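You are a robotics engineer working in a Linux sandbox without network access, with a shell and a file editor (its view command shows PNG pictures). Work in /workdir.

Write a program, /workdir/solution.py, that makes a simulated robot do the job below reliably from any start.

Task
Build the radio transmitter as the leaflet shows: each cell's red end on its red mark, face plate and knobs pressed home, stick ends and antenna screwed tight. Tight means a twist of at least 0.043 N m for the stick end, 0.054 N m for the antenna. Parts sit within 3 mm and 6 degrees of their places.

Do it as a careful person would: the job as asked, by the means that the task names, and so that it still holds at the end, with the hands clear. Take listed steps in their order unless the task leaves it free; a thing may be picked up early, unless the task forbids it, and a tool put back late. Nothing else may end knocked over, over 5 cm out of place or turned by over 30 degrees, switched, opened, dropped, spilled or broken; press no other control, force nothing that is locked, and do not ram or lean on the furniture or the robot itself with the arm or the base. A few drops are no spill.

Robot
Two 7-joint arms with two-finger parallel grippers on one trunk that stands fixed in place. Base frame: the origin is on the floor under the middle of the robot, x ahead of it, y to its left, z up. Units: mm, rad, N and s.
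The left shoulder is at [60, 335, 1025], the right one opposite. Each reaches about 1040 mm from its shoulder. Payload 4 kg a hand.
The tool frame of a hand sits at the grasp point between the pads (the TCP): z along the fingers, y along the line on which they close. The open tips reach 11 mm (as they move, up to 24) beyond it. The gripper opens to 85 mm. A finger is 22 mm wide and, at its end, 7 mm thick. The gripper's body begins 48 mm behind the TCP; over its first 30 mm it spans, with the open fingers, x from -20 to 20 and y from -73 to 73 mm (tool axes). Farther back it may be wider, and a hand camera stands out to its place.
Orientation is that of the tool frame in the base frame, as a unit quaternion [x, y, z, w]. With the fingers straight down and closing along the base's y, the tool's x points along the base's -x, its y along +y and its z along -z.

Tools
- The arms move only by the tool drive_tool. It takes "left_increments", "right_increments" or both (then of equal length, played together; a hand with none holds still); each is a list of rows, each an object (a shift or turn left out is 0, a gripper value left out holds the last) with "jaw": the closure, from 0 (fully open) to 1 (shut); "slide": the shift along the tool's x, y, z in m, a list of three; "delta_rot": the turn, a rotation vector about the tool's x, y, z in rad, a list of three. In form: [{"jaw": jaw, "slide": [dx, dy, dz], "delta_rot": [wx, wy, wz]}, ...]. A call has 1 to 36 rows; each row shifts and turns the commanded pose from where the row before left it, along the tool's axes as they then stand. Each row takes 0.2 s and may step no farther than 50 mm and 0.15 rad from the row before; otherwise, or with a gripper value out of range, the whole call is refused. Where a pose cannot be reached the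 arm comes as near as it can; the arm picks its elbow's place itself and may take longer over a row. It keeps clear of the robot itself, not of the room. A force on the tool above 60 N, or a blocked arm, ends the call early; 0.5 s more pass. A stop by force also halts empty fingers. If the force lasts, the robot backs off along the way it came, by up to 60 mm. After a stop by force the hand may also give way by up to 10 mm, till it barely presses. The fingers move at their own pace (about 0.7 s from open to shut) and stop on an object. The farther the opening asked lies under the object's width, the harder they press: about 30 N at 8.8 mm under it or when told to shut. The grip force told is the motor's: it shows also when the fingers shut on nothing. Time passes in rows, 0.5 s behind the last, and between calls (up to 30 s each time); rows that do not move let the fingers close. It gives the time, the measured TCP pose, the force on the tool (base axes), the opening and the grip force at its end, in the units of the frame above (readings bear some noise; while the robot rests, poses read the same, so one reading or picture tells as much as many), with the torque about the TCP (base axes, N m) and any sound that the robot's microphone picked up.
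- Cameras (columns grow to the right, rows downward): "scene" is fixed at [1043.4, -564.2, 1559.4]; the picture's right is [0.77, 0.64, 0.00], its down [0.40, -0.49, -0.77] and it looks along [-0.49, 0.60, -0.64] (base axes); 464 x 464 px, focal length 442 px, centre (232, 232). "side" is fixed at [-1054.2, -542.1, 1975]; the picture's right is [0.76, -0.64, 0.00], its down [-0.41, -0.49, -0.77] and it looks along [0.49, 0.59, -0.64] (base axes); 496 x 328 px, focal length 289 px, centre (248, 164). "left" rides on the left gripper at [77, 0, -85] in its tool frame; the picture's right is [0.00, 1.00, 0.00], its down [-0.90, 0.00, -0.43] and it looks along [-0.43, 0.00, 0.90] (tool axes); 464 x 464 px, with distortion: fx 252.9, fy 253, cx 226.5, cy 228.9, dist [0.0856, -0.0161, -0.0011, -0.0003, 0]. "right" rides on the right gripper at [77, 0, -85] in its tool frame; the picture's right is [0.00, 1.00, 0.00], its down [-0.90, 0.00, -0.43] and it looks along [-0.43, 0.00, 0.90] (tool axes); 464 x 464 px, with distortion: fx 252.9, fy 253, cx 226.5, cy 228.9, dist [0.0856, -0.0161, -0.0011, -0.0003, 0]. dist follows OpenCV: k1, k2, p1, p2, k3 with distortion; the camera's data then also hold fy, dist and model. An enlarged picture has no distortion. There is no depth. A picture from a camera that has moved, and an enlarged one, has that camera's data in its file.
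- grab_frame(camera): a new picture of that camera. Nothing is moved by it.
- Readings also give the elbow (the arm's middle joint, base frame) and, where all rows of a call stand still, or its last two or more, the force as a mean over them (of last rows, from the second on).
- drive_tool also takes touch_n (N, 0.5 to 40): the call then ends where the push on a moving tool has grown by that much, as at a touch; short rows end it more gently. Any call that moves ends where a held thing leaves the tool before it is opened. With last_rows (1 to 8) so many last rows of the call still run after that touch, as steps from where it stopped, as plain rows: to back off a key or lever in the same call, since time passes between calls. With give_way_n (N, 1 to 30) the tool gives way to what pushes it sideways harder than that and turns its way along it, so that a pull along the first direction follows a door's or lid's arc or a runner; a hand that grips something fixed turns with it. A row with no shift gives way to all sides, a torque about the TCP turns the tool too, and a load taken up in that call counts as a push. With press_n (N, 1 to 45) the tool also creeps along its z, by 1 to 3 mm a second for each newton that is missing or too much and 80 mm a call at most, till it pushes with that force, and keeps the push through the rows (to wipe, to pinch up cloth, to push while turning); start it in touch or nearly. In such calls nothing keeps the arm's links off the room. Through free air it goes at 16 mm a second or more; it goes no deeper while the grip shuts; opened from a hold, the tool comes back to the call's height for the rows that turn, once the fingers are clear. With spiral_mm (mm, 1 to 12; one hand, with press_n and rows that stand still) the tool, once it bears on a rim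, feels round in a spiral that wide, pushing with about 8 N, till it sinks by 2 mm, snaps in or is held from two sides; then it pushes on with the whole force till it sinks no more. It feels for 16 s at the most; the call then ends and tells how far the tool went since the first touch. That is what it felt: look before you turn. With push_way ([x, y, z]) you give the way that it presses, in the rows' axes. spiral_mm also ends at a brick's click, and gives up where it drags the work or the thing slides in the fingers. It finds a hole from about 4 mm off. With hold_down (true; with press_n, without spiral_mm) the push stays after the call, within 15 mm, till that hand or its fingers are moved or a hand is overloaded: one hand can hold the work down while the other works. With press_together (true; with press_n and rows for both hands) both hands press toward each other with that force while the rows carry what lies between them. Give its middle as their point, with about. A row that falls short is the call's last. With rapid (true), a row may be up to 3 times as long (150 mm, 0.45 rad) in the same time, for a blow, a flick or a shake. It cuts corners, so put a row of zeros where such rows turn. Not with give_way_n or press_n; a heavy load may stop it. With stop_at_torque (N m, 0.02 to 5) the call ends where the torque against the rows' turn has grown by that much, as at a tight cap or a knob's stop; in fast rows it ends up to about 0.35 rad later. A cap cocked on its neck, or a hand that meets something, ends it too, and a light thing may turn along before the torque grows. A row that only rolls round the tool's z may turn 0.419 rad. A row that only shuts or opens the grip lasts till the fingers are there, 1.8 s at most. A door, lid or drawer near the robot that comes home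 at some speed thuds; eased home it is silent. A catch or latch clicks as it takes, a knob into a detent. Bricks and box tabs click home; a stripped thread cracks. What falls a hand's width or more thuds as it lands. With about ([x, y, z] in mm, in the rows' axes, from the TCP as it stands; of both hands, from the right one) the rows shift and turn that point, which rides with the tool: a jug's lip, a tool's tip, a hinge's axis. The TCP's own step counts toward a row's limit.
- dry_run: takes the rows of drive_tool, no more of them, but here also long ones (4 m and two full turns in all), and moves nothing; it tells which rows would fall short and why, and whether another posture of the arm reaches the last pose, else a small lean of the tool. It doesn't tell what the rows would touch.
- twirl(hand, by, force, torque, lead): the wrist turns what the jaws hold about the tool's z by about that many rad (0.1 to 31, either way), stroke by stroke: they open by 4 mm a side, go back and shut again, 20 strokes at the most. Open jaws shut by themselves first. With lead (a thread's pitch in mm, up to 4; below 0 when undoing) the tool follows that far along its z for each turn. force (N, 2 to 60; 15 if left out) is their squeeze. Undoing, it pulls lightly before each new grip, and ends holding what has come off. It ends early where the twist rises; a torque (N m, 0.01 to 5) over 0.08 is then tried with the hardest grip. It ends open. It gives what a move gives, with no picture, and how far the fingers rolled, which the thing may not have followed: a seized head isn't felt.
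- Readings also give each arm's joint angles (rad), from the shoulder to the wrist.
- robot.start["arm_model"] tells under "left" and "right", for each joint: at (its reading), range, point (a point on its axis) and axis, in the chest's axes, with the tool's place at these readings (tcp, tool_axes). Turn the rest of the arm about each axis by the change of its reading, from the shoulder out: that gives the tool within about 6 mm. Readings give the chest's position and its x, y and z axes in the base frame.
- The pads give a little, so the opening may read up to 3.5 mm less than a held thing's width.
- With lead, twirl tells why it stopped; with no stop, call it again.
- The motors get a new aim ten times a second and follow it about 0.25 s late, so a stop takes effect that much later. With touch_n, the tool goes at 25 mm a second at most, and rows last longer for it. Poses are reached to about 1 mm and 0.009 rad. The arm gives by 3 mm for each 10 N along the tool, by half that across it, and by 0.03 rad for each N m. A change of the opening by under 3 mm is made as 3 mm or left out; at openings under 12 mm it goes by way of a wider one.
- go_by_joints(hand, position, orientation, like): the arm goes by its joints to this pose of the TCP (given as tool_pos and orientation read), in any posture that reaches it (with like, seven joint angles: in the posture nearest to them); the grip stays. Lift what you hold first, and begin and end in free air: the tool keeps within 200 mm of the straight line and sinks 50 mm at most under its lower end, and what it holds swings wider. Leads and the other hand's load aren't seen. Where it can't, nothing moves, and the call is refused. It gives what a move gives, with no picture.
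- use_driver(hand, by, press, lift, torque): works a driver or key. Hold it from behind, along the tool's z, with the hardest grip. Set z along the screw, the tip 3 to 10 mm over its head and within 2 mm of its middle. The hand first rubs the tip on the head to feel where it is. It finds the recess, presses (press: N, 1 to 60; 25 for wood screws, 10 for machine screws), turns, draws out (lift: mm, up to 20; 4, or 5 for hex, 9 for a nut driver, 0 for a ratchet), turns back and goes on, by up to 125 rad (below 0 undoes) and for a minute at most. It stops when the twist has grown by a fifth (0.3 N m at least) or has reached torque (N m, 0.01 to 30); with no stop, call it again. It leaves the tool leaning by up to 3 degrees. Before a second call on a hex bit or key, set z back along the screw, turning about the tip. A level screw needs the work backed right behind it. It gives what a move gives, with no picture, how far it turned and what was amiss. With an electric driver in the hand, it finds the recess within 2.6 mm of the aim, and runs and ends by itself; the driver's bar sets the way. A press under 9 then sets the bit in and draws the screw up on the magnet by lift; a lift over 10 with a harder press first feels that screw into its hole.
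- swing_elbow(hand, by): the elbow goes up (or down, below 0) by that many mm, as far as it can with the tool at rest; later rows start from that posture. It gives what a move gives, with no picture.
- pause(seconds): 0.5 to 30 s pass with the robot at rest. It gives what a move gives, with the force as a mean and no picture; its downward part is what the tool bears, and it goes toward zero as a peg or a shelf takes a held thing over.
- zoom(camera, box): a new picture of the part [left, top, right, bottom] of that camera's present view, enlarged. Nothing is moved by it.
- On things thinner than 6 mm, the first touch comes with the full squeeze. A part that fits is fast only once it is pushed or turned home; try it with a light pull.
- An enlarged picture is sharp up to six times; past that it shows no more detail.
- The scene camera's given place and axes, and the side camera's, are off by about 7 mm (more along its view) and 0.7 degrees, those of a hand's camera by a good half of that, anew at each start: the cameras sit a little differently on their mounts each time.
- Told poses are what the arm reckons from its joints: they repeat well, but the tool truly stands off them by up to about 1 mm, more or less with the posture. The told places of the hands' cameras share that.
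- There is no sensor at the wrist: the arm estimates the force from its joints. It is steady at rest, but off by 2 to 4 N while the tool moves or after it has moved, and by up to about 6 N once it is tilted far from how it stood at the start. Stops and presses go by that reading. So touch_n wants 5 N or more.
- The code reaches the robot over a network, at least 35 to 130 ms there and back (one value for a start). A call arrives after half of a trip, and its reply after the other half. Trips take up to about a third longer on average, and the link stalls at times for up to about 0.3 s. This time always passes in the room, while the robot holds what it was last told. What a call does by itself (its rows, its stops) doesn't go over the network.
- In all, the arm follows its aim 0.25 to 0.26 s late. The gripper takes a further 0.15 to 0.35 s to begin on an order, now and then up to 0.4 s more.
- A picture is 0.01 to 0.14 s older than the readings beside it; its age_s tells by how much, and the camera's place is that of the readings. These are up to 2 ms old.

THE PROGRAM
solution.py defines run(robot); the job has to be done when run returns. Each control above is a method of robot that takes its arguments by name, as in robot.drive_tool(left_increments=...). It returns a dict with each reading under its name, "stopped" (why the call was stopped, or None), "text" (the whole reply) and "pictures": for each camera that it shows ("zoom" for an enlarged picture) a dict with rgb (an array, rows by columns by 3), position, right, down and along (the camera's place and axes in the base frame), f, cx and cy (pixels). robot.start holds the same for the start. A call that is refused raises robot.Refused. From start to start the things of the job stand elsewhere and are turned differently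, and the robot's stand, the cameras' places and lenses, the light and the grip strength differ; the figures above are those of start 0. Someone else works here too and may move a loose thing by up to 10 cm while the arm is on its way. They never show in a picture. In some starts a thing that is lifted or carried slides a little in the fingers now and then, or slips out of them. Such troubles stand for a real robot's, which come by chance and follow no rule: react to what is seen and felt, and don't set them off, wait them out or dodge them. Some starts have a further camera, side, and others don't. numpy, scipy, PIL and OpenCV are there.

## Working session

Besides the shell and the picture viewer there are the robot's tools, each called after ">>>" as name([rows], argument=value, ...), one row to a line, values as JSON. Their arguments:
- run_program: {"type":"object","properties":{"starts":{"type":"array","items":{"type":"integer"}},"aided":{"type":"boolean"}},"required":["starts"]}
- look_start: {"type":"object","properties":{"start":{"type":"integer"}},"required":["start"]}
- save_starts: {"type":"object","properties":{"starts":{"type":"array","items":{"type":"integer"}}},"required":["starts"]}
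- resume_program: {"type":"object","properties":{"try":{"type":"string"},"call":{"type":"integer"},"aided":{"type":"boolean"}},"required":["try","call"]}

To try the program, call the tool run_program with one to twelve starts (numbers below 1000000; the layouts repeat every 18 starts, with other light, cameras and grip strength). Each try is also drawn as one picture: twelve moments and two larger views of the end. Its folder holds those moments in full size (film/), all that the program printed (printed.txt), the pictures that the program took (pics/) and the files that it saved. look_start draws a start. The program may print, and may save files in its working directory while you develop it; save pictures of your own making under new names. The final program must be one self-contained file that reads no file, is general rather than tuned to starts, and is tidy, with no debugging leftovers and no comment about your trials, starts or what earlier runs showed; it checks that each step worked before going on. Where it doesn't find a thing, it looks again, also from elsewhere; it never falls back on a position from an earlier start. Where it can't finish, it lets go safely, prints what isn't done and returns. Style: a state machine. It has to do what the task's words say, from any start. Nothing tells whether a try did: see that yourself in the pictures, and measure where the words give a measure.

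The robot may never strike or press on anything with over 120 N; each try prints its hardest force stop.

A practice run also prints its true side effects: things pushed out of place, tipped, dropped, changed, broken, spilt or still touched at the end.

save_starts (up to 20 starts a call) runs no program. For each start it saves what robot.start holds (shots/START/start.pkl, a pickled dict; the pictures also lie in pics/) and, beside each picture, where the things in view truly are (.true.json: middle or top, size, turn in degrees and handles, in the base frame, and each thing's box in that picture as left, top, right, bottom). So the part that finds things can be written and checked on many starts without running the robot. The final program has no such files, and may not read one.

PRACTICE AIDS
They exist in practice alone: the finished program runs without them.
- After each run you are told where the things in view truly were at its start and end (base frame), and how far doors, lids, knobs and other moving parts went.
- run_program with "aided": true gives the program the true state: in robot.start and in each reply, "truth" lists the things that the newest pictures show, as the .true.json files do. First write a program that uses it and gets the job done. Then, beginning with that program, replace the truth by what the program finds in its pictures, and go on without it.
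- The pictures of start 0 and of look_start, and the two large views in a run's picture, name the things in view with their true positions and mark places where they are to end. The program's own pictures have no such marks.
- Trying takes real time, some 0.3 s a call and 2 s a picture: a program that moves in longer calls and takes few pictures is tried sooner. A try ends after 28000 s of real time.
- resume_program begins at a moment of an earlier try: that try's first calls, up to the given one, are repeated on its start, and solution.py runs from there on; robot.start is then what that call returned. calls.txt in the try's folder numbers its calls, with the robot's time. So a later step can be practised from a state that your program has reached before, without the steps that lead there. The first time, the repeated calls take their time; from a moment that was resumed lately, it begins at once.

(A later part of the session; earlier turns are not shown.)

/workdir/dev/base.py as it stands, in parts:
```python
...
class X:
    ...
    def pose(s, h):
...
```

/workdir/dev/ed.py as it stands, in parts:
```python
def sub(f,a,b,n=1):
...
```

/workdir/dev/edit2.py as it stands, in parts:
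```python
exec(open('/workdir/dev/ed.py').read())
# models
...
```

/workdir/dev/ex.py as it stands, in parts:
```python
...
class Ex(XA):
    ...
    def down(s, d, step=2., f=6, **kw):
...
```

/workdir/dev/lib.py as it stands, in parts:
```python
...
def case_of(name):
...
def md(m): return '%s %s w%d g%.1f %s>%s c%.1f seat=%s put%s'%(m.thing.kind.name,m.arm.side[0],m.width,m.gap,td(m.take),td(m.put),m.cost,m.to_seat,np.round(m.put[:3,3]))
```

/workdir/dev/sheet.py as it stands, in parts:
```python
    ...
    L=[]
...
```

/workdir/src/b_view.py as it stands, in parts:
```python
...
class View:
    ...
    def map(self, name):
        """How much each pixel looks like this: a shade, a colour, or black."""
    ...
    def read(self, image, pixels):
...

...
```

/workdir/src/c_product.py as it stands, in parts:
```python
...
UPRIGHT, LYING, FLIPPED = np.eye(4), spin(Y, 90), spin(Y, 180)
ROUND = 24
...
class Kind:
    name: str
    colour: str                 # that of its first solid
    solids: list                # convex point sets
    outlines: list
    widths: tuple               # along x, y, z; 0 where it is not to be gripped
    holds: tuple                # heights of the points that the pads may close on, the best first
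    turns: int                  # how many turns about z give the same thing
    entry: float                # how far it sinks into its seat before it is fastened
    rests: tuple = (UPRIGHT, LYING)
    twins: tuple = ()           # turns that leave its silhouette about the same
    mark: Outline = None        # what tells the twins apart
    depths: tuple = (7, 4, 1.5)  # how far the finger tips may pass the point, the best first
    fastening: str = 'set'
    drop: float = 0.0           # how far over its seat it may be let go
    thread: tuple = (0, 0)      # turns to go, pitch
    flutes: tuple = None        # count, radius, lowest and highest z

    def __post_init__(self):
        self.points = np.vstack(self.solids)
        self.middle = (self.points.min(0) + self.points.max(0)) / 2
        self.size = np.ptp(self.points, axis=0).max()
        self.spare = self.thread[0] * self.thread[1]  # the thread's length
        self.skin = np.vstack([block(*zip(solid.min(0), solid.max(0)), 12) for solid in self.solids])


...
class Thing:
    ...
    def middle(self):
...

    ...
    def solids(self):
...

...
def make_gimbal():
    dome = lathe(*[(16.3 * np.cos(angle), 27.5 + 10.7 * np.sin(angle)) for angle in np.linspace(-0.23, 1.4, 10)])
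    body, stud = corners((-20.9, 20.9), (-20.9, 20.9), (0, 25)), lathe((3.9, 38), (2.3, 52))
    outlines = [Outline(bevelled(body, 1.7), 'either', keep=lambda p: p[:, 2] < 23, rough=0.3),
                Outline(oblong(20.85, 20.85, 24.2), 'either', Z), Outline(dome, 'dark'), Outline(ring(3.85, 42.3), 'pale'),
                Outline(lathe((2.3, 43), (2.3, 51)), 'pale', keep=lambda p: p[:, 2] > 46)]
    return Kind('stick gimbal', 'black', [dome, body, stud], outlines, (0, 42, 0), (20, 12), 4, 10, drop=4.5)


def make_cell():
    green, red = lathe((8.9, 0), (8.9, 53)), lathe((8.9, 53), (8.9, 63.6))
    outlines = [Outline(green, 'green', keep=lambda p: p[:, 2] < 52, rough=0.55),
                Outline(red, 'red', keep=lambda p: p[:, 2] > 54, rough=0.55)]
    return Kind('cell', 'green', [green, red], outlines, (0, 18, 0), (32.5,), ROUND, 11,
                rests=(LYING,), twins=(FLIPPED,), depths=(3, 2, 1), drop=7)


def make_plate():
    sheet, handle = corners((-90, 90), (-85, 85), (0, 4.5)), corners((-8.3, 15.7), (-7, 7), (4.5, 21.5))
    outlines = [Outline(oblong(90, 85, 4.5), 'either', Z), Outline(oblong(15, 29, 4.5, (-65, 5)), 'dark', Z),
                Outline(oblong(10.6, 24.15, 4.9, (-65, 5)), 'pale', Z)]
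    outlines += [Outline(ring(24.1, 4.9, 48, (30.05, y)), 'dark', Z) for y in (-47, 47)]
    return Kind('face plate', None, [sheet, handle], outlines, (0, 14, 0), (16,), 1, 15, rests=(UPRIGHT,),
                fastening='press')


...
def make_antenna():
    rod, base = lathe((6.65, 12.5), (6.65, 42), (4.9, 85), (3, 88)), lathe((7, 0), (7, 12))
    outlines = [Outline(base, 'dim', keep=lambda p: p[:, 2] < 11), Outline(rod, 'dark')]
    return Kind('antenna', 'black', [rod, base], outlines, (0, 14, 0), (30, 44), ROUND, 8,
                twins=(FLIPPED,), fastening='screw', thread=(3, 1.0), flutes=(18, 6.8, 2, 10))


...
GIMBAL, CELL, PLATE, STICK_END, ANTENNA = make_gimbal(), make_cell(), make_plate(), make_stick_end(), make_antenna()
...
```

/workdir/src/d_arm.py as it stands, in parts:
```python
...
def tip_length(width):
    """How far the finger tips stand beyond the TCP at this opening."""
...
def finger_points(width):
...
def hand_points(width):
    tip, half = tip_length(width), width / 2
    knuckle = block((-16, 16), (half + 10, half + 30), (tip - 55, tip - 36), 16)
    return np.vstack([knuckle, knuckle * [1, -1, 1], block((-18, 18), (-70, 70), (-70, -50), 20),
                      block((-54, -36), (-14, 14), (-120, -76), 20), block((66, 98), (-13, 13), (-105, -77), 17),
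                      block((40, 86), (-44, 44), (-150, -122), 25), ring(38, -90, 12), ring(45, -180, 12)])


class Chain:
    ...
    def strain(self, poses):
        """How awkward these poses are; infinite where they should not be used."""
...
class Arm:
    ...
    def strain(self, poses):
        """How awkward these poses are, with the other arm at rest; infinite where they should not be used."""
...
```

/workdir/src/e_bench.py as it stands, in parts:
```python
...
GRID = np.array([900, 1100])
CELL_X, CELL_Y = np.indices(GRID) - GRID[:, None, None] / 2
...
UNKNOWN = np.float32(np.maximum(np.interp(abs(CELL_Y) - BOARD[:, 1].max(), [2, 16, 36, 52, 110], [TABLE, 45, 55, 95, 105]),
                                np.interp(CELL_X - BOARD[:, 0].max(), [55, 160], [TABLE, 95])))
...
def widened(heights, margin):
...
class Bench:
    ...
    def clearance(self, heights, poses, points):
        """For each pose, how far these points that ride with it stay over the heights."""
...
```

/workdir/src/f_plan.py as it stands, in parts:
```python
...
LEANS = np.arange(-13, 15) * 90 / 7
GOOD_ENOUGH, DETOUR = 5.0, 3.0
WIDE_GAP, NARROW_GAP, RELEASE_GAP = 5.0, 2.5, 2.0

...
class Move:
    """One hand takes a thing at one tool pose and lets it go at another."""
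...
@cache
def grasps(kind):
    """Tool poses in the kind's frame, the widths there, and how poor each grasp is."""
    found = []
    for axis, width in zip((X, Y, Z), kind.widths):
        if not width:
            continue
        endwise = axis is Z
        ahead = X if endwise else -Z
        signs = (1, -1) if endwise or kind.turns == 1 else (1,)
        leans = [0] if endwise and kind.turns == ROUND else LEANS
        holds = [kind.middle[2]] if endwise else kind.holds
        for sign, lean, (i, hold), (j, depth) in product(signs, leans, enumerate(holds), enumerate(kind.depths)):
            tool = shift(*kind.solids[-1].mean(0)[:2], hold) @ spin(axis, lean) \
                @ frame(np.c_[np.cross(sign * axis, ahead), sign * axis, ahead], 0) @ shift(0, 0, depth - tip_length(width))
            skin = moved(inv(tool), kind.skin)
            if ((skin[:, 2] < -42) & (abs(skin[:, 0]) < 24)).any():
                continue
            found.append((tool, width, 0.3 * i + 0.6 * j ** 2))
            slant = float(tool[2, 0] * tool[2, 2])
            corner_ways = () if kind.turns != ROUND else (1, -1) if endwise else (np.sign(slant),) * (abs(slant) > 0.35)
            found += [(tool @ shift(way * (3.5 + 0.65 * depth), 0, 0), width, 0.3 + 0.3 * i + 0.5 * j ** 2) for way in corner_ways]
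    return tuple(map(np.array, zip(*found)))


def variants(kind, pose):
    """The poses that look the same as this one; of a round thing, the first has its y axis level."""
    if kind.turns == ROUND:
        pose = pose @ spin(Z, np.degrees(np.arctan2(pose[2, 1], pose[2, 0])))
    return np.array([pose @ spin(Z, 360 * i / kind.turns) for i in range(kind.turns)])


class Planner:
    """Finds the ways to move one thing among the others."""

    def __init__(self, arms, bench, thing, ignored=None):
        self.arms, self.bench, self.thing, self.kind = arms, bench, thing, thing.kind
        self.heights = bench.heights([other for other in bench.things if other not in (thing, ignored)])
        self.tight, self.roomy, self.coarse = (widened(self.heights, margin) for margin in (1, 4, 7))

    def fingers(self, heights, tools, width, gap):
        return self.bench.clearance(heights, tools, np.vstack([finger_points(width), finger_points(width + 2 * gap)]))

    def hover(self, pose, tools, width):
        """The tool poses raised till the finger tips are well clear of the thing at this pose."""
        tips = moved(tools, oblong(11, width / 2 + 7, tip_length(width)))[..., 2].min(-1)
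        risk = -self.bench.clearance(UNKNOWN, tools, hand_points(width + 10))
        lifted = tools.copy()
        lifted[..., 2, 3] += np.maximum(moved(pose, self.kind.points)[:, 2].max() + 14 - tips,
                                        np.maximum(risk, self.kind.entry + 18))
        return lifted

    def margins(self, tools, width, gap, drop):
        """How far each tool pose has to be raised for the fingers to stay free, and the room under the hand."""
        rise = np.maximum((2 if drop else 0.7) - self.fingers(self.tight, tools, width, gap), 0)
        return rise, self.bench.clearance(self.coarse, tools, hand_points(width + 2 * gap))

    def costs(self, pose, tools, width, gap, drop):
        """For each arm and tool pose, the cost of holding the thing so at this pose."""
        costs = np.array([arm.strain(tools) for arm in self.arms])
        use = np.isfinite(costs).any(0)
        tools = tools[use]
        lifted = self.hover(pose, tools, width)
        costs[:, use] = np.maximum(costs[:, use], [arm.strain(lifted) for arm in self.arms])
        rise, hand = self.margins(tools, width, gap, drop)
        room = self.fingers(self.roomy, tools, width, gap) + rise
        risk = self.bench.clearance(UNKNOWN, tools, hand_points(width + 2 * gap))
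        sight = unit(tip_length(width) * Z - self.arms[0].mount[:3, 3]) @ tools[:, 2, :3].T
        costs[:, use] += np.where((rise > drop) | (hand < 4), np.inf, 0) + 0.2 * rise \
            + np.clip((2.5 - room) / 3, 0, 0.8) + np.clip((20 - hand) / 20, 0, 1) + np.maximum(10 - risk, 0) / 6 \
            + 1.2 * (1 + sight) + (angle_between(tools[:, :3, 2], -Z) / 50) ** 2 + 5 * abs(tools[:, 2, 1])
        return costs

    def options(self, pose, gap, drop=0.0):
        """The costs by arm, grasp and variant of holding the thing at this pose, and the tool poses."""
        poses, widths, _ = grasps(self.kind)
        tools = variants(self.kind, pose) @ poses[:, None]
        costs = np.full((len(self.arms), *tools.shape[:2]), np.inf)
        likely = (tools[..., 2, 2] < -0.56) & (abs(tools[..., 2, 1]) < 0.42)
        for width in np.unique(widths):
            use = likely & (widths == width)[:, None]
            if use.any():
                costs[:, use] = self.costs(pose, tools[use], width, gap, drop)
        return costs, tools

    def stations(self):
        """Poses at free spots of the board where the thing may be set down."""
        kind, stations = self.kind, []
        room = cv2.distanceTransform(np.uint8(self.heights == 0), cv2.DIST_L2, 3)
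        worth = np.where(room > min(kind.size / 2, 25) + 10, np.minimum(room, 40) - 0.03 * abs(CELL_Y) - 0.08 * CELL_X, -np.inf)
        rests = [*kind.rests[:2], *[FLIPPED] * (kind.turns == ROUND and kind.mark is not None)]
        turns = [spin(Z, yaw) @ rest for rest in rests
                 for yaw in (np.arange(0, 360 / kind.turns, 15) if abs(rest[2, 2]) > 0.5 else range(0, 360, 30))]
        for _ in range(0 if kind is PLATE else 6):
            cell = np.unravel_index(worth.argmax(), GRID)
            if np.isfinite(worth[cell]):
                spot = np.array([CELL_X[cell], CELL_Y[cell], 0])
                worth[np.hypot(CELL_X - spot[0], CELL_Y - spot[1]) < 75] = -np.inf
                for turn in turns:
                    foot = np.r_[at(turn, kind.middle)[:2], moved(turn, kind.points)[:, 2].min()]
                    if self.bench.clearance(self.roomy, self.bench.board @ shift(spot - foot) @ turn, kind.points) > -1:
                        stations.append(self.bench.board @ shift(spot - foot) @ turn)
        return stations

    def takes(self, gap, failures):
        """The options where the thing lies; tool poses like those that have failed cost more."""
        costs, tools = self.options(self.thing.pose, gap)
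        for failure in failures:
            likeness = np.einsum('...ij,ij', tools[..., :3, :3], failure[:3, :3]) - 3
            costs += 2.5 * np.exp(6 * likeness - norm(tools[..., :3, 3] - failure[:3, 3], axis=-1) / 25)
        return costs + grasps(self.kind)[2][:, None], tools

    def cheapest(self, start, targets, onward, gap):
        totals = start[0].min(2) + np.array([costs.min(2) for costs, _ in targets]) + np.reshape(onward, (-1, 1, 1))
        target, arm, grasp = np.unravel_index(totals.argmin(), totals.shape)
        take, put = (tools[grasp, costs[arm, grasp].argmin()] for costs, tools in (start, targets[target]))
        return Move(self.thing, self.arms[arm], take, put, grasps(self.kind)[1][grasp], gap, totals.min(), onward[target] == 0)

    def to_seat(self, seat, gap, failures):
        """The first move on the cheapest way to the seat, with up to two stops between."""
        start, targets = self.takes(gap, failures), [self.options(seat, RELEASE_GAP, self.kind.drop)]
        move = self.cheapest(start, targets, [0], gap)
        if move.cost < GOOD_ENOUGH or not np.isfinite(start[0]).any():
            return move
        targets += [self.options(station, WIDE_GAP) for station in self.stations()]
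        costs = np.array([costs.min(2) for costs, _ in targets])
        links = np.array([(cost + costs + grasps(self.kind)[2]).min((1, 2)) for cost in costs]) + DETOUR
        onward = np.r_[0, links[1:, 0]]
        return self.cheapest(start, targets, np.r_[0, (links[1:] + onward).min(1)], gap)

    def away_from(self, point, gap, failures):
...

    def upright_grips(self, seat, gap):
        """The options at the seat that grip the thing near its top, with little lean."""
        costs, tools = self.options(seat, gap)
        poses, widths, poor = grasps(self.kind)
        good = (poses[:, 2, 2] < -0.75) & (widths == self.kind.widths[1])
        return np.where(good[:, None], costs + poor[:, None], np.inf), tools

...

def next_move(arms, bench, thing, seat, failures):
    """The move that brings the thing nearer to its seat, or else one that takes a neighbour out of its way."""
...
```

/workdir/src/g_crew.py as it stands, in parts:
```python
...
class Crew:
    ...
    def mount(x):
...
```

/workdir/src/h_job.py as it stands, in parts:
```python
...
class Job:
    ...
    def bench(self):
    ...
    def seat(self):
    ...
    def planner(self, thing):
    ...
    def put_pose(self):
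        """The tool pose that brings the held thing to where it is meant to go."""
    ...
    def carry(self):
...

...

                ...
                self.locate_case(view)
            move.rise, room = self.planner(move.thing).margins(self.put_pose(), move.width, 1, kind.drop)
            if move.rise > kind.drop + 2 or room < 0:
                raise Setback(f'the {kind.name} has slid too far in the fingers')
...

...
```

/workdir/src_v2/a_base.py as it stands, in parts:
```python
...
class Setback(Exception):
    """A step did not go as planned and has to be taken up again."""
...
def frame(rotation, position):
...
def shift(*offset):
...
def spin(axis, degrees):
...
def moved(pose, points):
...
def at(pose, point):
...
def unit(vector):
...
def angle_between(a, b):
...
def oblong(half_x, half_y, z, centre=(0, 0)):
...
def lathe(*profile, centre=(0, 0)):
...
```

View /workdir/v/a.png

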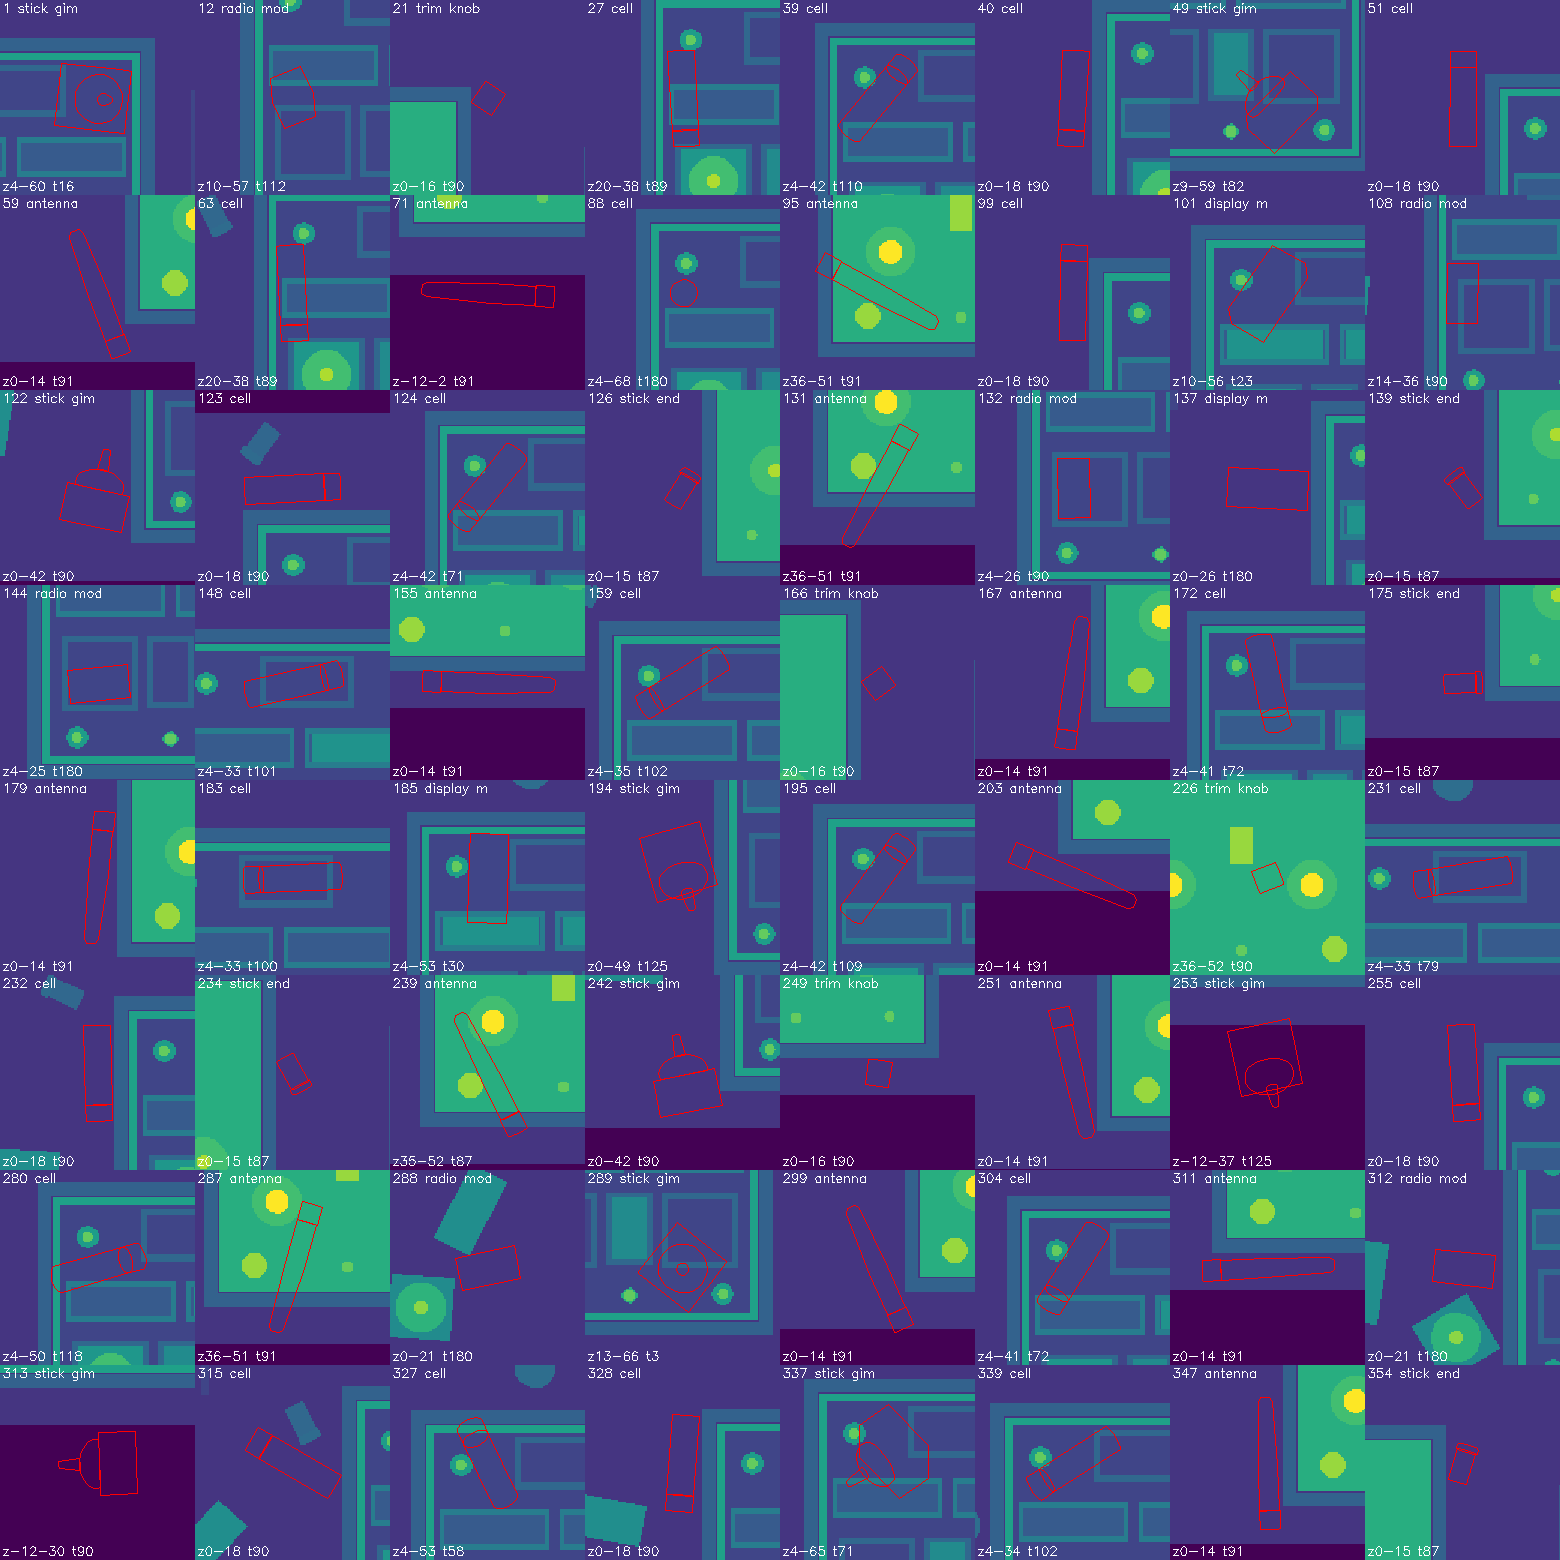

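```bash
cd /workdir; cp -r src src_v3; cat dev/ed.py; cat > /tmp/e1.py <<'E'
exec(open('/workdir/dev/ed.py').read())
s=open('/workdir/src/f_plan.py').read()
a=s.index('@cache\ndef grasps'); b=s.index('def variants')
s=s[:a]+'''def usual_holds(kind, axis):
    """Points for the pads to close on, how far the tips pass them, and how poor each such hold is."""
    heights = [kind.middle[2]] if axis is Z else kind.holds
    return [((*kind.solids[-1].mean(0)[:2], height), depth, 0.3 * i + 0.6 * j ** 2)
            for (i, height), (j, depth) in product(enumerate(heights), enumerate(kind.depths))]


def daring_holds(kind, axis):
    """The same for all the points of the thing's body at which it can be held at a pinch."""
    low, high = kind.body.min(0) + 3.5, kind.body.max(0) - 3.5
    free = (Z if kind.turns == ROUND else 1) * (1 - axis)
    spans = [np.linspace(a, b, int((b - a) / 9) + 2) if spread else [(a + b) / 2] for a, b, spread in zip(low, high, free)]
    depths = (4, 1.5) if free.any() else (4, 0, -4)
    return [(point, depth, norm(point - kind.middle) / 25 + (4 - depth) / 3) for point, depth in product(product(*spans), depths)]


@cache
def grasps(kind, daring):
    """Tool poses in the kind's frame, the widths there, and how poor each grasp is."""
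    found = []
    for axis, width in zip((X, Y, Z), kind.widths):
        endwise = axis is Z
        if not width or (endwise and kind is CELL and not daring):
            continue
        ahead = X if endwise else -Z
        signs = (1, -1) if endwise or kind.turns == 1 else (1,)
        leans = [0] if endwise and kind.turns == ROUND else LEANS
        for sign, lean, (point, depth, poor) in product(signs, leans, (daring_holds if daring else usual_holds)(kind, axis)):
            tool = shift(point) @ spin(axis, lean) @ frame(np.c_[np.cross(sign * axis, ahead), sign * axis, ahead], 0) \\
                @ shift(0, 0, depth - tip_length(width))
            skin = moved(inv(tool), kind.skin)
            if ((skin[:, 2] < -42) & (abs(skin[:, 0]) < 24)).any():
                continue
            slant = float(tool[2, 0] * tool[2, 2])
            ways = (1, -1) if daring or (endwise and kind.turns == ROUND) \\
                else (np.sign(slant),) * (kind.turns == ROUND and abs(slant) > 0.35)
            found.append((tool, width, poor))
            found += [(tool @ shift(way * (8 if daring else 3.5 + 0.65 * depth), 0, 0), width, 0.3 + 0.85 * poor + daring) for way in ways]
    return tuple(map(np.array, zip(*found)))


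'''+s[b:]
a=s.index('class Planner'); b=s.index('    def upright_grips')
s=s[:a]+'''class Planner:
    """Finds the ways to move one thing among the others; a daring one tries far more grasps."""

    def __init__(self, arms, bench, thing, ignored=None, daring=False):
        self.arms, self.bench, self.thing, self.kind, self.daring = arms, bench, thing, thing.kind, daring
        self.poses, self.widths, self.poor = grasps(self.kind, daring)
        self.heights = bench.heights([other for other in bench.things if other not in (thing, ignored)])
        self.tight, self.roomy, self.coarse = (widened(self.heights, margin) for margin in (1, 4, 7))

    def fingers(self, heights, tools, width, gap):
        return self.bench.clearance(heights, tools, np.vstack([finger_points(width), finger_points(width + 2 * gap)]))

    def hover(self, pose, tools, width):
        """The tool poses raised till the finger tips are well clear of the thing at this pose."""
        tips = moved(tools, oblong(11, width / 2 + 7, tip_length(width)))[..., 2].min(-1)
        risk = -self.bench.clearance(UNKNOWN, tools, hand_points(width + 10))
        lifted = tools.copy()
        lifted[..., 2, 3] += np.maximum(moved(pose, self.kind.points)[:, 2].max() + 14 - tips,
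                                        np.maximum(risk, self.kind.entry + 18))
        return lifted

    def rise(self, tools, width, gap, drop):
        """How far each tool pose has to be raised for the fingers and the hand to stay free."""
        fingers = self.fingers(self.tight, tools, width, gap) - (2 if drop else 0.7)
        hand = self.bench.clearance(self.roomy, tools, hand_points(width + 2 * gap)) - 2
        return np.maximum(-np.minimum(fingers, hand), 0)

    def costs(self, pose, tools, width, gap, drop):
        """For each arm and tool pose, the cost of holding the thing so at this pose."""
        costs = np.array([arm.strain(tools) for arm in self.arms])
        use = np.isfinite(costs).any(0)
        rise = self.rise(tools[use], width, gap, drop)
        use[use], rise = rise <= drop, rise[rise <= drop]
        costs[:, ~use], tools = np.inf, tools[use]
        costs[:, use] = np.maximum(costs[:, use], [arm.strain(self.hover(pose, tools, width)) for arm in self.arms])
        room = self.fingers(self.roomy, tools, width, gap) + rise
        hand, risk = (self.bench.clearance(heights, tools, hand_points(width + 2 * gap)) for heights in (self.coarse, UNKNOWN))
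        sight = unit(tip_length(width) * Z - self.arms[0].mount[:3, 3]) @ tools[:, 2, :3].T
        costs[:, use] += 0.2 * rise + np.clip((2.5 - room) / 3, 0, 0.8) + np.clip((20 - hand) / 20, 0, 1) \\
            + 2 * (hand + rise < 4) + np.maximum(10 - risk, 0) / 6 \\
            + 1.2 * (1 + sight) + (angle_between(tools[:, :3, 2], -Z) / 50) ** 2 + 5 * abs(tools[:, 2, 1])
        return costs

    def options(self, pose, gap, drop=0.0):
        """The costs by arm, grasp and variant of holding the thing at this pose, and the tool poses."""
        tools = variants(self.kind, pose) @ self.poses[:, None]
        costs = np.full((len(self.arms), *tools.shape[:2]), np.inf)
        likely = (tools[..., 2, 2] < -0.56) & (abs(tools[..., 2, 1]) < (0.72 if self.daring else 0.42))
        for width in np.unique(self.widths):
            use = likely & (self.widths == width)[:, None]
            if use.any():
                costs[:, use] = self.costs(pose, tools[use], width, gap, drop)
        return costs, tools

    def stations(self):
        """Poses at free spots of the board where the thing may be set down."""
        kind, stations = self.kind, []
        room = cv2.distanceTransform(np.uint8(self.heights == 0), cv2.DIST_L2, 3)
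        worth = np.where(room > min(kind.size / 2, 25) + 10, np.minimum(room, 40) - 0.03 * abs(CELL_Y) - 0.08 * CELL_X, -np.inf)
        rests = [*kind.rests[:2], *[FLIPPED] * (kind.turns == ROUND and kind.mark is not None),
                 *[frame(self.thing.pose[:3, :3], 0)] * self.daring]
        turns = [spin(Z, yaw) @ rest for rest in rests
                 for yaw in (np.arange(0, 360 / kind.turns, 15) if abs(rest[2, 2]) > 0.99 else range(0, 360, 30))]
        for _ in range(0 if kind is PLATE else 6):
            cell = np.unravel_index(worth.argmax(), GRID)
            if np.isfinite(worth[cell]):
                spot = np.array([CELL_X[cell], CELL_Y[cell], 0])
                worth[np.hypot(CELL_X - spot[0], CELL_Y - spot[1]) < 75] = -np.inf
                for turn in turns:
                    foot = np.r_[at(turn, kind.middle)[:2], moved(turn, kind.points)[:, 2].min()]
                    if self.bench.clearance(self.roomy, self.bench.board @ shift(spot - foot) @ turn, kind.points) > -1:
                        stations.append(self.bench.board @ shift(spot - foot) @ turn)
        return stations

    def takes(self, gap, failures):
        """The options where the thing lies; tool poses like those that have failed cost more."""
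        costs, tools = self.options(self.thing.pose, gap)
        for failure in failures:
            likeness = np.einsum('...ij,ij', tools[..., :3, :3], failure[:3, :3]) - 3
            costs += 2.5 * np.exp(6 * likeness - norm(tools[..., :3, 3] - failure[:3, 3], axis=-1) / 25)
        return costs + self.poor[:, None], tools

    def cheapest(self, start, targets, onward, gap):
        totals = start[0].min(2) + np.array([costs.min(2) for costs, _ in targets]) + np.reshape(onward, (-1, 1, 1))
        target, arm, grasp = np.unravel_index(totals.argmin(), totals.shape)
        take, put = (tools[grasp, costs[arm, grasp].argmin()] for costs, tools in (start, targets[target]))
        return Move(self.thing, self.arms[arm], take, put, self.widths[grasp], gap, totals.min(), onward[target] == 0)

    def to_seat(self, seat, gap, failures):
        """The first move on the cheapest way to the seat, with up to two stops between."""
        start, targets = self.takes(gap, failures), [self.options(seat, RELEASE_GAP, self.kind.drop)]
        move = self.cheapest(start, targets, [0], gap)
        if move.cost < GOOD_ENOUGH or not np.isfinite(start[0]).any():
            return move
        targets += [self.options(station, WIDE_GAP) for station in self.stations()]
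        costs = np.array([costs.min(2) for costs, _ in targets])
        links = np.array([(cost + costs + self.poor).min((1, 2)) for cost in costs]) + DETOUR
        onward = np.r_[0, links[1:, 0]]
        return self.cheapest(start, targets, np.r_[0, (links[1:] + onward).min(1)], gap)

    def away_from(self, point, distance, gap, failures):
        """A move that takes the thing to a free spot so far from the point, where it rests much as it does now."""
        costs, tools = self.takes(gap, failures)
        best = np.argsort(costs.min((0, 2)))[:40]
        self.poses, self.widths, self.poor = self.poses[best], self.widths[best], self.poor[best]
        stations = [pose for pose in self.stations() if np.isfinite(costs).any() and norm(pose[:2, 3] - point[:2]) > distance]
        onward = [DETOUR + abs(pose[2, 2] - self.thing.pose[2, 2]) + 2 * (0.1 < abs(pose[2, 2]) < 0.99) for pose in stations]
        targets = [self.options(pose, WIDE_GAP, 3 * self.daring) for pose in [*stations, self.thing.pose]]
        return self.cheapest((costs[:, best], tools[best]), targets, [*onward, np.inf], gap)

'''+s[b:]
s=s.replace('''        poses, widths, poor = grasps(self.kind)
        good = (poses[:, 2, 2] < -0.75) & (widths == self.kind.widths[1])
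        return np.where(good[:, None], costs + poor[:, None], np.inf), tools''','''        good = (self.poses[:, 2, 2] < -0.75) & (self.widths == self.kind.widths[1])
        return np.where(good[:, None], costs + self.poor[:, None], np.inf), tools''')
a=s.index('def next_move')
s=s[:a]+'''def possible_moves(arms, bench, thing, seat, failures):
    """Moves that bring the thing nearer to its seat, take a neighbour out of its way, or get it out of a tight spot."""
    def distance(other):
        return min(norm(other.middle - thing.middle), norm(other.middle - seat[:3, 3]))

    for gap in (WIDE_GAP, NARROW_GAP):
        yield Planner(arms, bench, thing).to_seat(seat, gap, failures)
    neighbours = sorted((other for other in bench.things if not other.fitted and other is not thing and distance(other) < 135), key=distance)
    for other in neighbours:
        if np.isfinite(Planner(arms, bench, thing, other).to_seat(seat, NARROW_GAP, failures).cost):
            for gap in (WIDE_GAP, NARROW_GAP):
                yield Planner(arms, bench, other).away_from(thing.middle, 140, gap, failures)
    for gap in (NARROW_GAP, LEAST_GAP):
        yield Planner(arms, bench, thing, daring=True).away_from(thing.middle, 40, gap, failures)


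def next_move(arms, bench, thing, seat, failures):
    for move in possible_moves(arms, bench, thing, seat, failures):
        if np.isfinite(move.cost):
            return move
    raise Setback(f'there is no way to take hold of the {thing.kind.name}')

'''
s=s.replace('WIDE_GAP, NARROW_GAP, RELEASE_GAP = 5.0, 2.5, 2.0','WIDE_GAP, NARROW_GAP, RELEASE_GAP, LEAST_GAP = 5.0, 2.5, 2.0, 1.2')
open('/workdir/src/f_plan.py','w').write(s)
sub('c',"    flutes: tuple = None        # count, radius, lowest and highest z\n","    flutes: tuple = None        # count, radius, lowest and highest z\n    body: np.ndarray = None     # the part that may be gripped, if it is not the whole\n")
sub('c',"        self.middle = (self","        self.body = self.points if self.body is None else self.body\n        self.middle = (self")
sub('c',"(20, 12), 4, 10, drop=4.5)","(20, 12), 4, 10, drop=4.5, body=body)")
sub('c',"(0, 18, 0), (32.5,)","(0, 18, 65), (32.5,)")
sub('c',"rests=(UPRIGHT,),\n                fastening='press')","rests=(UPRIGHT,),\n                fastening='press', body=handle)")
sub('c',"flutes=(18, 6.8, 2, 10))","flutes=(18, 6.8, 2, 10), body=lathe((7, 0), (7, 64)))")
sub('d',"(tip - 55, tip - 36), 16)","(tip - 55, tip - 36), 10)")
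sub('d',"(-70, -50), 20),","(-70, -50), 15),")
sub('h',"""            move.rise, room = self.planner(move.thing).margins(self.put_pose(), move.width, 1, kind.drop)
            if move.rise > kind.drop + 2 or room < 0:""","""            move.rise = self.planner(move.thing).rise(self.put_pose(), move.width, 1, kind.drop)
            if move.to_seat and move.rise > kind.drop + 2:""")
E
python /tmp/e1.py; sed -i "s/^wrap(Planner,'margins'.*/wrap(Planner,'rise',lambda r,s,tools,*a:np.ndim(tools)==2 and L('   rise %.1f'%r))/" dev/wrap.py
BAD=1,12,21,27,39,40,49,51,59,63,71,88,95,99,101,108,122,123,124,126,131,132,137,139,144,148,155,159,166,167,172,175; BAD2=179,183,185,194,195,203,226,231,232,234,239,242,249,251,253,255,280,287,288,289,299,304,311,312,313,315,327,328,337,339,347,354
(python dev/t42.py test $BAD > /tmp/a1.txt 2>&1 &  python dev/t42.py test $BAD2 > /tmp/a2.txt 2>&1; wait); cat /tmp/a1.txt /tmp/a2.txt | sed 's/put\[[^]]*\]//g; s/seat=True/S/g; s/seat=False//g' | cut -c1-220
```

```text
def sub(f,a,b,n=1):
    import glob
    f=glob.glob('/workdir/src/%s_*.py'%f)[0] if len(f)==1 else f
    s=open(f).read(); assert s.count(a)>=1,(f,a); assert n==0 or s.count(a)==n,(f,a,s.count(a)); open(f,'w').write(s.replace(a,b))
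1 stick gimbal L7 s1 [-59.  58.  35.] axis [0.03 0.28 0.96]  | stick gimbal l w42 g2.5 lean3n r0>lean13f r0 c5.5   | stick gimbal l w42 g5.0 lean0 r0>lean0 r0 c2.5 S 
12 radio module L10 s0 [  1. -60.  34.] axis [-0.84 -0.39 -0.38]  | radio module r w22 g2.5 lean12f r7>lean12f r7 c7.0   | radio module r w21 g5.0 lean37n r22>lean51f r0 c20.1   | radio module l w40 g5.0 lean51f r0>lean3
21 trim knob L2 s10 [-92. 108.   8.] axis [-0.83  0.56 -0.  ]  | trim knob l w16 g2.5 lean0 r0>lean0 r0 c5.7   | trim knob l w16 g5.0 lean0 r0>lean0 r0 c9.6   | trim knob l w16 g5.0 lean51f r0>lean39n r0 c5.5 S put[753. 
27 cell L4 s3 [-24. -66.  29.] axis [1.   0.06 0.01]  | cell r w18 g2.5 lean39f r30>lean26f r0 c9.6   | cell l w18 g5.0 lean1 r0>lean0 r0 c5.3 S 
39 cell L10 s3 [-50. -53.  23.] axis [-0.73  0.6  -0.33]  | cell l w18 g2.5 lean24f r14>lean0 r0 c7.9   | cell l w18 g5.0 lean0 r0>lean0 r0 c4.9 S 
40 cell L6 s4 [ -33. -107.    9.] axis [ 1.   -0.06  0.  ]  | cell r w65 g2.5 lean0 r0>lean15f r0 c4.7   | cell r w18 g5.0 lean0 r0>lean0 r0 c5.2 S 
49 stick gimbal L9 s1 [53. 25. 36.] axis [-0.68 -0.72  0.14]  | stick gimbal r w42 g2.5 lean32f r8>lean39f r0 c6.3   | stick gimbal r w42 g5.0 lean51f r0>lean39n r0 c7.2 S 
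51 cell L15 s3 [ -83. -110.    9.] axis [-1.    0.01  0.  ]  | cell r w65 g2.5 lean15f r0>lean0 r0 c4.2   | cell l w18 g5.0 lean0 r0>lean0 r0 c5.3 S 
59 antenna L14 s12 [  81. -113.    7.] axis [-0.94 -0.35 -0.01]  | antenna r w14 g2.5 lean1 r0>lean1 r0 c7.7   | antenna l w14 g5.0 lean39n r0>lean51f r0 c6.3 S 
63 cell L0 s3 [-24. -69.  29.] axis [1.   0.05 0.01]  | cell r w18 g2.5 lean39f r30>lean26f r0 c9.8   | cell r w18 g5.0 lean13f r0>lean13f r0 c5.4 S 
71 antenna L2 s12 [138. -36.  -5.] axis [-0.06 -1.   -0.01]  NO PLAN
88 cell L4 s4 [-44. -63.  36.] axis [ 0. -0. -1.]  | cell r w18 g2.5 lean0 r0>lean0 r0 c3.6   | cell r w18 g5.0 lean39n r0>lean51f r0 c11.1   | cell r w18 g5.0 lean0 r0>lean0 r0 c5.2 S 
95 antenna L2 s12 [ 59. -54.  43.] axis [ 0.48  0.88 -0.01]  | antenna r w14 g2.5 lean12f r0>lean12f r0 c5.2   | antenna r w14 g5.0 lean1 r0>lean0 r0 c8.5   | antenna r w14 g5.0 lean39n r0>lean51f r0 c4.4 S put[754.  26.
99 cell L6 s3 [ -77. -105.    9.] axis [-1.    0.02 -0.  ]  | cell r w65 g2.5 lean0 r0>lean15f r0 c4.7   | cell l w18 g5.0 lean0 r0>lean0 r0 c5.3 S 
101 display module L4 s5 [-54. -44.  33.] axis [-0.38 -0.06  0.92]  | display module r w25 g2.5 lean16n r15>lean13f r0 c6.2   | display module r w53 g5.0 lean13f r0>lean13f r0 c1.1 S 
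108 radio module L16 s0 [ 16. -69.  25.] axis [0.02 1.   0.  ]  | radio module r w40 g2.5 lean13f r0>lean13f r0 c4.0   | radio module r w21 g5.0 lean0 r0>lean0 r0 c10.6   | radio module l w40 g5.0 lean51f r0>lean39n r0 c
122 stick gimbal L1 s2 [  64. -116.   21.] axis [-0.98  0.22 -0.  ]  | stick gimbal r w42 g2.5 lean13f r0>lean13f r0 c5.0   | stick gimbal r w42 g5.0 lean39n r0>lean51f r0 c9.3   | stick gimbal l w42 g5.0 lean26f r0>lean
123 cell L11 s3 [-114.  -62.    9.] axis [-0.05  1.   -0.  ]  | cell r w65 g2.5 lean0 r0>lean0 r0 c4.3   | cell l w18 g5.0 lean0 r0>lean0 r0 c5.3 S 
124 cell L16 s4 [-49. -53.  23.] axis [ 0.73 -0.6   0.33]  | cell l w18 g2.5 lean24f r14>lean0 r0 c8.1   | cell l w18 g5.0 lean0 r0>lean0 r0 c5.1 S 
126 stick end L6 s7 [  43. -108.    7.] axis [-0.85  0.53  0.05]  | stick end r w25 g2.5 lean30f r3>lean15f r3 c7.6   | stick end l w14 g5.0 lean36n r0>lean51f r0 c4.7 S 
131 antenna L6 s12 [ 88. -52.  43.] axis [ 0.88 -0.48 -0.01]  | antenna l w14 g2.5 lean25f r0>lean26f r0 c6.2   | antenna l w14 g5.0 lean39n r0>lean51f r0 c4.5 S 
132 radio module L4 s0 [ 31. -57.  15.] axis [ 0.02 -1.    0.  ]  | radio module l w40 g2.5 lean26f r0>lean26f r0 c5.1   | radio module l w40 g5.0 lean39n r0>lean51f r0 c8.9   | radio module l w22 g5.0 lean13f r0>lean13f
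137 display module L9 s5 [ -41. -124.   13.] axis [-0. -0. -1.]  | display module r w25 g2.5 lean13f r0>lean13f r0 c3.4   | display module r w53 g5.0 lean51f r0>lean39n r0 c13.8   | display module r w53 g5.0 lean51f r0>l
139 stick end L14 s8 [  67. -108.    7.] axis [-0.79 -0.61  0.05]  | stick end r w14 g2.5 lean10f r0>lean10f r0 c9.3   | stick end r w14 g5.0 lean36n r0>lean51f r0 c4.4 S 
144 radio module L3 s0 [ 38. -47.  15.] axis [-0.  0. -1.]  | radio module l w22 g2.5 lean13f r0>lean13f r0 c5.2   | radio module r w40 g5.0 lean51f r0>lean39n r0 c18.8   | radio module l w40 g5.0 lean39n r0>lean51f r0 c
148 cell L9 s4 [-63.  -3.  19.] axis [-0.21  0.96 -0.19]  | cell l w18 g2.5 lean11f r0>lean0 r0 c5.2   | cell l w18 g5.0 lean0 r0>lean0 r0 c5.1 S 
155 antenna L2 s12 [109. -10.   7.] axis [ 0.03  1.   -0.01]  NO PLAN
159 cell L2 s3 [-59. -39.  20.] axis [ 0.52 -0.83 -0.21]  | cell l w18 g2.5 lean19f r15>lean26f r0 c8.3   | cell l w18 g5.0 lean0 r0>lean0 r0 c4.9 S 
166 trim knob L15 s11 [-44. 108.   8.] axis [ 0.6 -0.8 -0. ]  | trim knob l w16 g2.5 lean13f r0>lean13f r0 c7.0   | trim knob l w16 g5.0 lean0 r0>lean0 r0 c9.7   | trim knob l w16 g5.0 lean51f r0>lean39n r0 c5.7 S put[74
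167 antenna L17 s12 [  75. -106.    7.] axis [-0.99  0.13 -0.01]  | antenna r w14 g2.5 lean26f r0>lean26f r0 c7.4   | antenna r w14 g5.0 lean1 r0>lean0 r0 c8.4   | antenna l w14 g5.0 lean39n r0>lean51f r0 c4.4 S put[745.
172 cell L4 s4 [-51. -40.  23.] axis [0.93 0.21 0.32]  | cell l w18 g2.5 lean6n r0>lean13f r0 c4.6   | cell l w18 g5.0 lean0 r0>lean0 r0 c5.1 S 
175 stick end L4 s8 [  90. -110.    7.] axis [-0.05  1.    0.05]  | stick end r w14 g2.5 lean18f r15>lean10f r0 c8.0   | stick end r w14 g5.0 lean36n r0>lean51f r0 c4.4 S 
bad 2 of 32 71,155 2.6s/move
179 antenna L9 s12 [  48. -108.    7.] axis [ 0.99 -0.1  -0.01]  NO PLAN
183 cell L7 s3 [-67.  10.  18.] axis [ 0.05 -0.98 -0.18]  | cell l w18 g1.2 lean15 r15>lean13f r0 c8.4   | cell l w18 g5.0 lean0 r0>lean0 r0 c4.9 S 
185 display module L3 s5 [-55. -40.  29.] axis [-0.5   0.01  0.87]  | display module r w25 g2.5 lean4n r0>lean26f r0 c4.4   | display module r w53 g5.0 lean13f r0>lean13f r0 c1.1 S 
194 stick gimbal L11 s2 [  36. -116.   17.] axis [ 0.79  0.23 -0.57]  | stick gimbal r w42 g2.5 lean4f r0>lean39f r0 c5.5   | stick gimbal l w42 g5.0 lean51f r0>lean39n r0 c7.7 S 
195 cell L16 s3 [-50. -52.  23.] axis [-0.76  0.56 -0.33]  | cell l w18 g2.5 lean24f r14>lean0 r0 c7.6   | cell l w18 g5.0 lean0 r0>lean0 r0 c4.9 S 
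203 antenna L17 s12 [117. -84.   7.] axis [ 0.38  0.92 -0.01]  | antenna r w14 g2.5 lean25f r0>lean26f r0 c6.8   | antenna l w14 g5.0 lean0 r0>lean0 r0 c8.4   | antenna l w14 g5.0 lean39n r0>lean51f r0 c4.2 S put[745.  8
226 trim knob L9 s11 [26. 18. 44.] axis [ 0.36 -0.93 -0.  ]  | trim knob l w16 g1.2 lean45f r0>lean15f r0 c7.8   | trim knob l w16 g5.0 lean51n r0>lean39f r0 c7.2 S 
231 cell L3 s3 [-64.  -6.  19.] axis [ 0.16 -0.97  0.19]  | cell r w18 g2.5 lean2 r0>lean13f r0 c5.5   | cell l w18 g5.0 lean13f r0>lean13f r0 c5.8 S 
232 cell L3 s4 [ -49. -105.    9.] axis [1.   0.03 0.  ]  | cell r w65 g2.5 lean15f r0>lean15f r0 c6.1   | cell r w18 g5.0 lean0 r0>lean0 r0 c5.2 S 
234 stick end L16 s7 [-28. 108.   7.] axis [0.88 0.47 0.05]  | stick end l w25 g2.5 lean45f r3>lean15f r3 c8.7   | stick end l w14 g5.0 lean36n r0>lean51f r0 c4.3 S 
239 antenna L0 s12 [ 66. -49.  45.] axis [-0.89 -0.45  0.06]  | antenna r w14 g2.5 lean22f r0>lean22f r0 c6.0   | antenna r w14 g5.0 lean48f r0>lean39n r0 c3.0 S 
242 stick gimbal L3 s2 [  90. -119.   21.] axis [-0.98 -0.2   0.  ]  | stick gimbal r w42 g2.5 lean13f r0>lean13f r0 c4.4   | stick gimbal r w42 g5.0 lean51f r0>lean39n r0 c7.8 S 
249 trim knob L16 s10 [112.  56.   8.] axis [ 0.99 -0.14  0.  ]  | trim knob l w16 g2.5 lean20f r15>lean13f r0 c8.0   | trim knob l w16 g5.0 lean0 r0>lean0 r0 c9.6   | trim knob l w16 g5.0 lean51f r0>lean39n r0 c5.5 S pu
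251 antenna L3 s12 [  62. -110.    7.] axis [ 0.98  0.22 -0.01]  | antenna r w14 g2.5 lean1 r0>lean1 r0 c7.2   | antenna r w14 g5.0 lean1 r0>lean0 r0 c8.5   | antenna r w14 g5.0 lean39n r0>lean51f r0 c4.4 S 
253 stick gimbal L3 s1 [159.   1.   5.] axis [ 0.81  0.17 -0.57]  | stick gimbal l w42 g2.5 lean30f r0>lean30f r0 c6.3   | stick gimbal l w42 g5.0 lean22f r0>lean13n r0 c11.2   | stick gimbal l w42 g5.0 lean51f r0>lean39
255 cell L6 s3 [ -80. -108.    9.] axis [ 1.    0.06 -0.  ]  | cell r w65 g2.5 lean0 r0>lean15f r0 c4.7   | cell l w18 g5.0 lean0 r0>lean0 r0 c5.3 S 
280 cell L5 s4 [-43. -54.  27.] axis [-0.24  0.85 -0.47]  | cell r w18 g2.5 lean15f r0>lean13n r0 c5.4   | cell r w18 g5.0 lean0 r0>lean0 r0 c5.2 S 
287 antenna L8 s12 [ 75. -35.  43.] axis [ 0.96 -0.28 -0.01]  | antenna l w14 g2.5 lean29f r15>lean26f r0 c8.1   | antenna l w14 g5.0 lean39n r0>lean51f r0 c4.5 S 
288 radio module L15 s0 [  54. -170.   11.] axis [-0. -0. -1.]  | radio module r w22 g2.5 lean13f r0>lean13f r0 c4.8   | radio module l w40 g5.0 lean51n r0>lean39f r0 c19.4   | radio module r w40 g5.0 lean51f r0>lean39n 
289 stick gimbal L2 s1 [57. 36. 40.] axis [ 0.05 -0.    1.  ]  | stick gimbal l w42 g2.5 lean24f r2>lean26f r0 c6.1   | stick gimbal l w42 g5.0 lean0 r0>lean0 r0 c2.5 S 
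299 antenna L3 s12 [  85. -113.    7.] axis [-0.92 -0.4  -0.01]  | antenna r w14 g2.5 lean14f r0>lean13f r0 c7.8   | antenna r w14 g5.0 lean39n r0>lean51f r0 c4.7 S 
304 cell L4 s4 [-51. -51.  22.] axis [ 0.8  -0.51  0.32]  | cell l w18 g2.5 lean24f r14>lean0 r0 c7.7   | cell l w18 g5.0 lean0 r0>lean0 r0 c5.1 S 
311 antenna L8 s12 [111. -57.   7.] axis [-0.05  1.   -0.01]  NO PLAN
312 radio module L1 s0 [   6. -121.   11.] axis [ 0.  0. -1.]  | radio module r w22 g2.5 lean26f r0>lean26f r0 c6.0   | radio module l w40 g5.0 lean51f r0>lean39n r0 c17.1   | radio module l w40 g5.0 lean51f r0>lean39n r
313 stick gimbal L11 s1 [152.  17.   9.] axis [ 0.03 -1.   -0.  ]  NO PLAN
315 cell L0 s3 [ -48. -128.    9.] axis [-0.5  -0.86  0.  ]  | cell r w18 g2.5 lean13f r0>lean13f r0 c5.1   | cell r w18 g5.0 lean13f r0>lean13f r0 c5.4 S 
327 cell L3 s3 [-65. -44.  28.] axis [-0.77 -0.37  0.52]  | cell r w18 g2.5 lean6n r0>lean26f r0 c6.5   | cell l w18 g5.0 lean13f r0>lean13f r0 c5.8 S 
328 cell L4 s4 [ -63. -108.    9.] axis [ 1.   -0.07 -0.  ]  | cell r w65 g2.5 lean15f r0>lean15f r0 c5.5   | cell r w18 g5.0 lean0 r0>lean0 r0 c5.2 S 
337 stick gimbal L4 s1 [-44. -45.  39.] axis [ 0.55 -0.77  0.33]  | stick gimbal r w42 g2.5 lean24f r24>lean26f r0 c7.6   | stick gimbal l w42 g5.0 lean51f r0>lean39n r0 c7.6 S 
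339 cell L12 s3 [-59. -39.  19.] axis [ 0.53 -0.82 -0.21]  | cell r w18 g2.5 lean20f r15>lean26f r0 c8.3   | cell r w18 g5.0 lean0 r0>lean0 r0 c5.0 S 
347 antenna L14 s12 [  73. -105.    7.] axis [-1.   -0.04 -0.01]  | antenna r w14 g2.5 lean20f r15>lean14f r0 c9.3   | antenna r w14 g5.0 lean39n r0>lean51f r0 c5.6 S 
354 stick end L7 s7 [-74. 107.   7.] axis [-0.96  0.28  0.05]  | stick end l w25 g2.5 lean15f r3>lean3 r3 c7.1   | stick end l w14 g5.0 lean36n r0>lean51f r0 c5.0 S 
bad 3 of 32 179,311,313 1.9s/move
```

```bash
cd /workdir; cat > /tmp/c.py <<'E'
exec(open('/workdir/dev/lib.py').read())
for n in ('025_start77_195','025_start82_296'):
    arms,B,th,seat=case_of(n)
    for hop in range(4):
        m=next_move(arms,B,th,seat,[]); print(n,md(m)); m.thing.pose=m.put@inv(m.take)@m.thing.pose
        if m.to_seat: break
E
python /tmp/c.py; (python dev/t42.py test 0 180 > /tmp/a1.txt 2>&1 &  python dev/t42.py test 180 360 > /tmp/a2.txt 2>&1; wait); cat /tmp/a1.txt /tmp/a2.txt | cut -c1-220
```

```text
025_start77_195 cell r w18 g5.0 lean0 r0>lean0 r0 c5.5 seat=True put[665.   7. 792.]
025_start82_296 cell l w18 g2.5 lean16f r0>lean13n r0 c6.2 seat=False put[561. 244. 782.]
025_start82_296 cell l w18 g5.0 lean0 r0>lean0 r0 c5.1 seat=True put[665.   4. 793.]
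71 antenna L2 s12 [138. -36.  -5.] axis [-0.06 -1.   -0.01]  NO PLAN
155 antenna L2 s12 [109. -10.   7.] axis [ 0.03  1.   -0.01]  NO PLAN
179 antenna L9 s12 [  48. -108.    7.] axis [ 0.99 -0.1  -0.01]  NO PLAN
bad 3 of 180 71,155,179 1.8s/move
311 antenna L8 s12 [111. -57.   7.] axis [-0.05  1.   -0.01]  NO PLAN
313 stick gimbal L11 s1 [152.  17.   9.] axis [ 0.03 -1.   -0.  ]  NO PLAN
bad 2 of 180 311,313 1.7s/move
```

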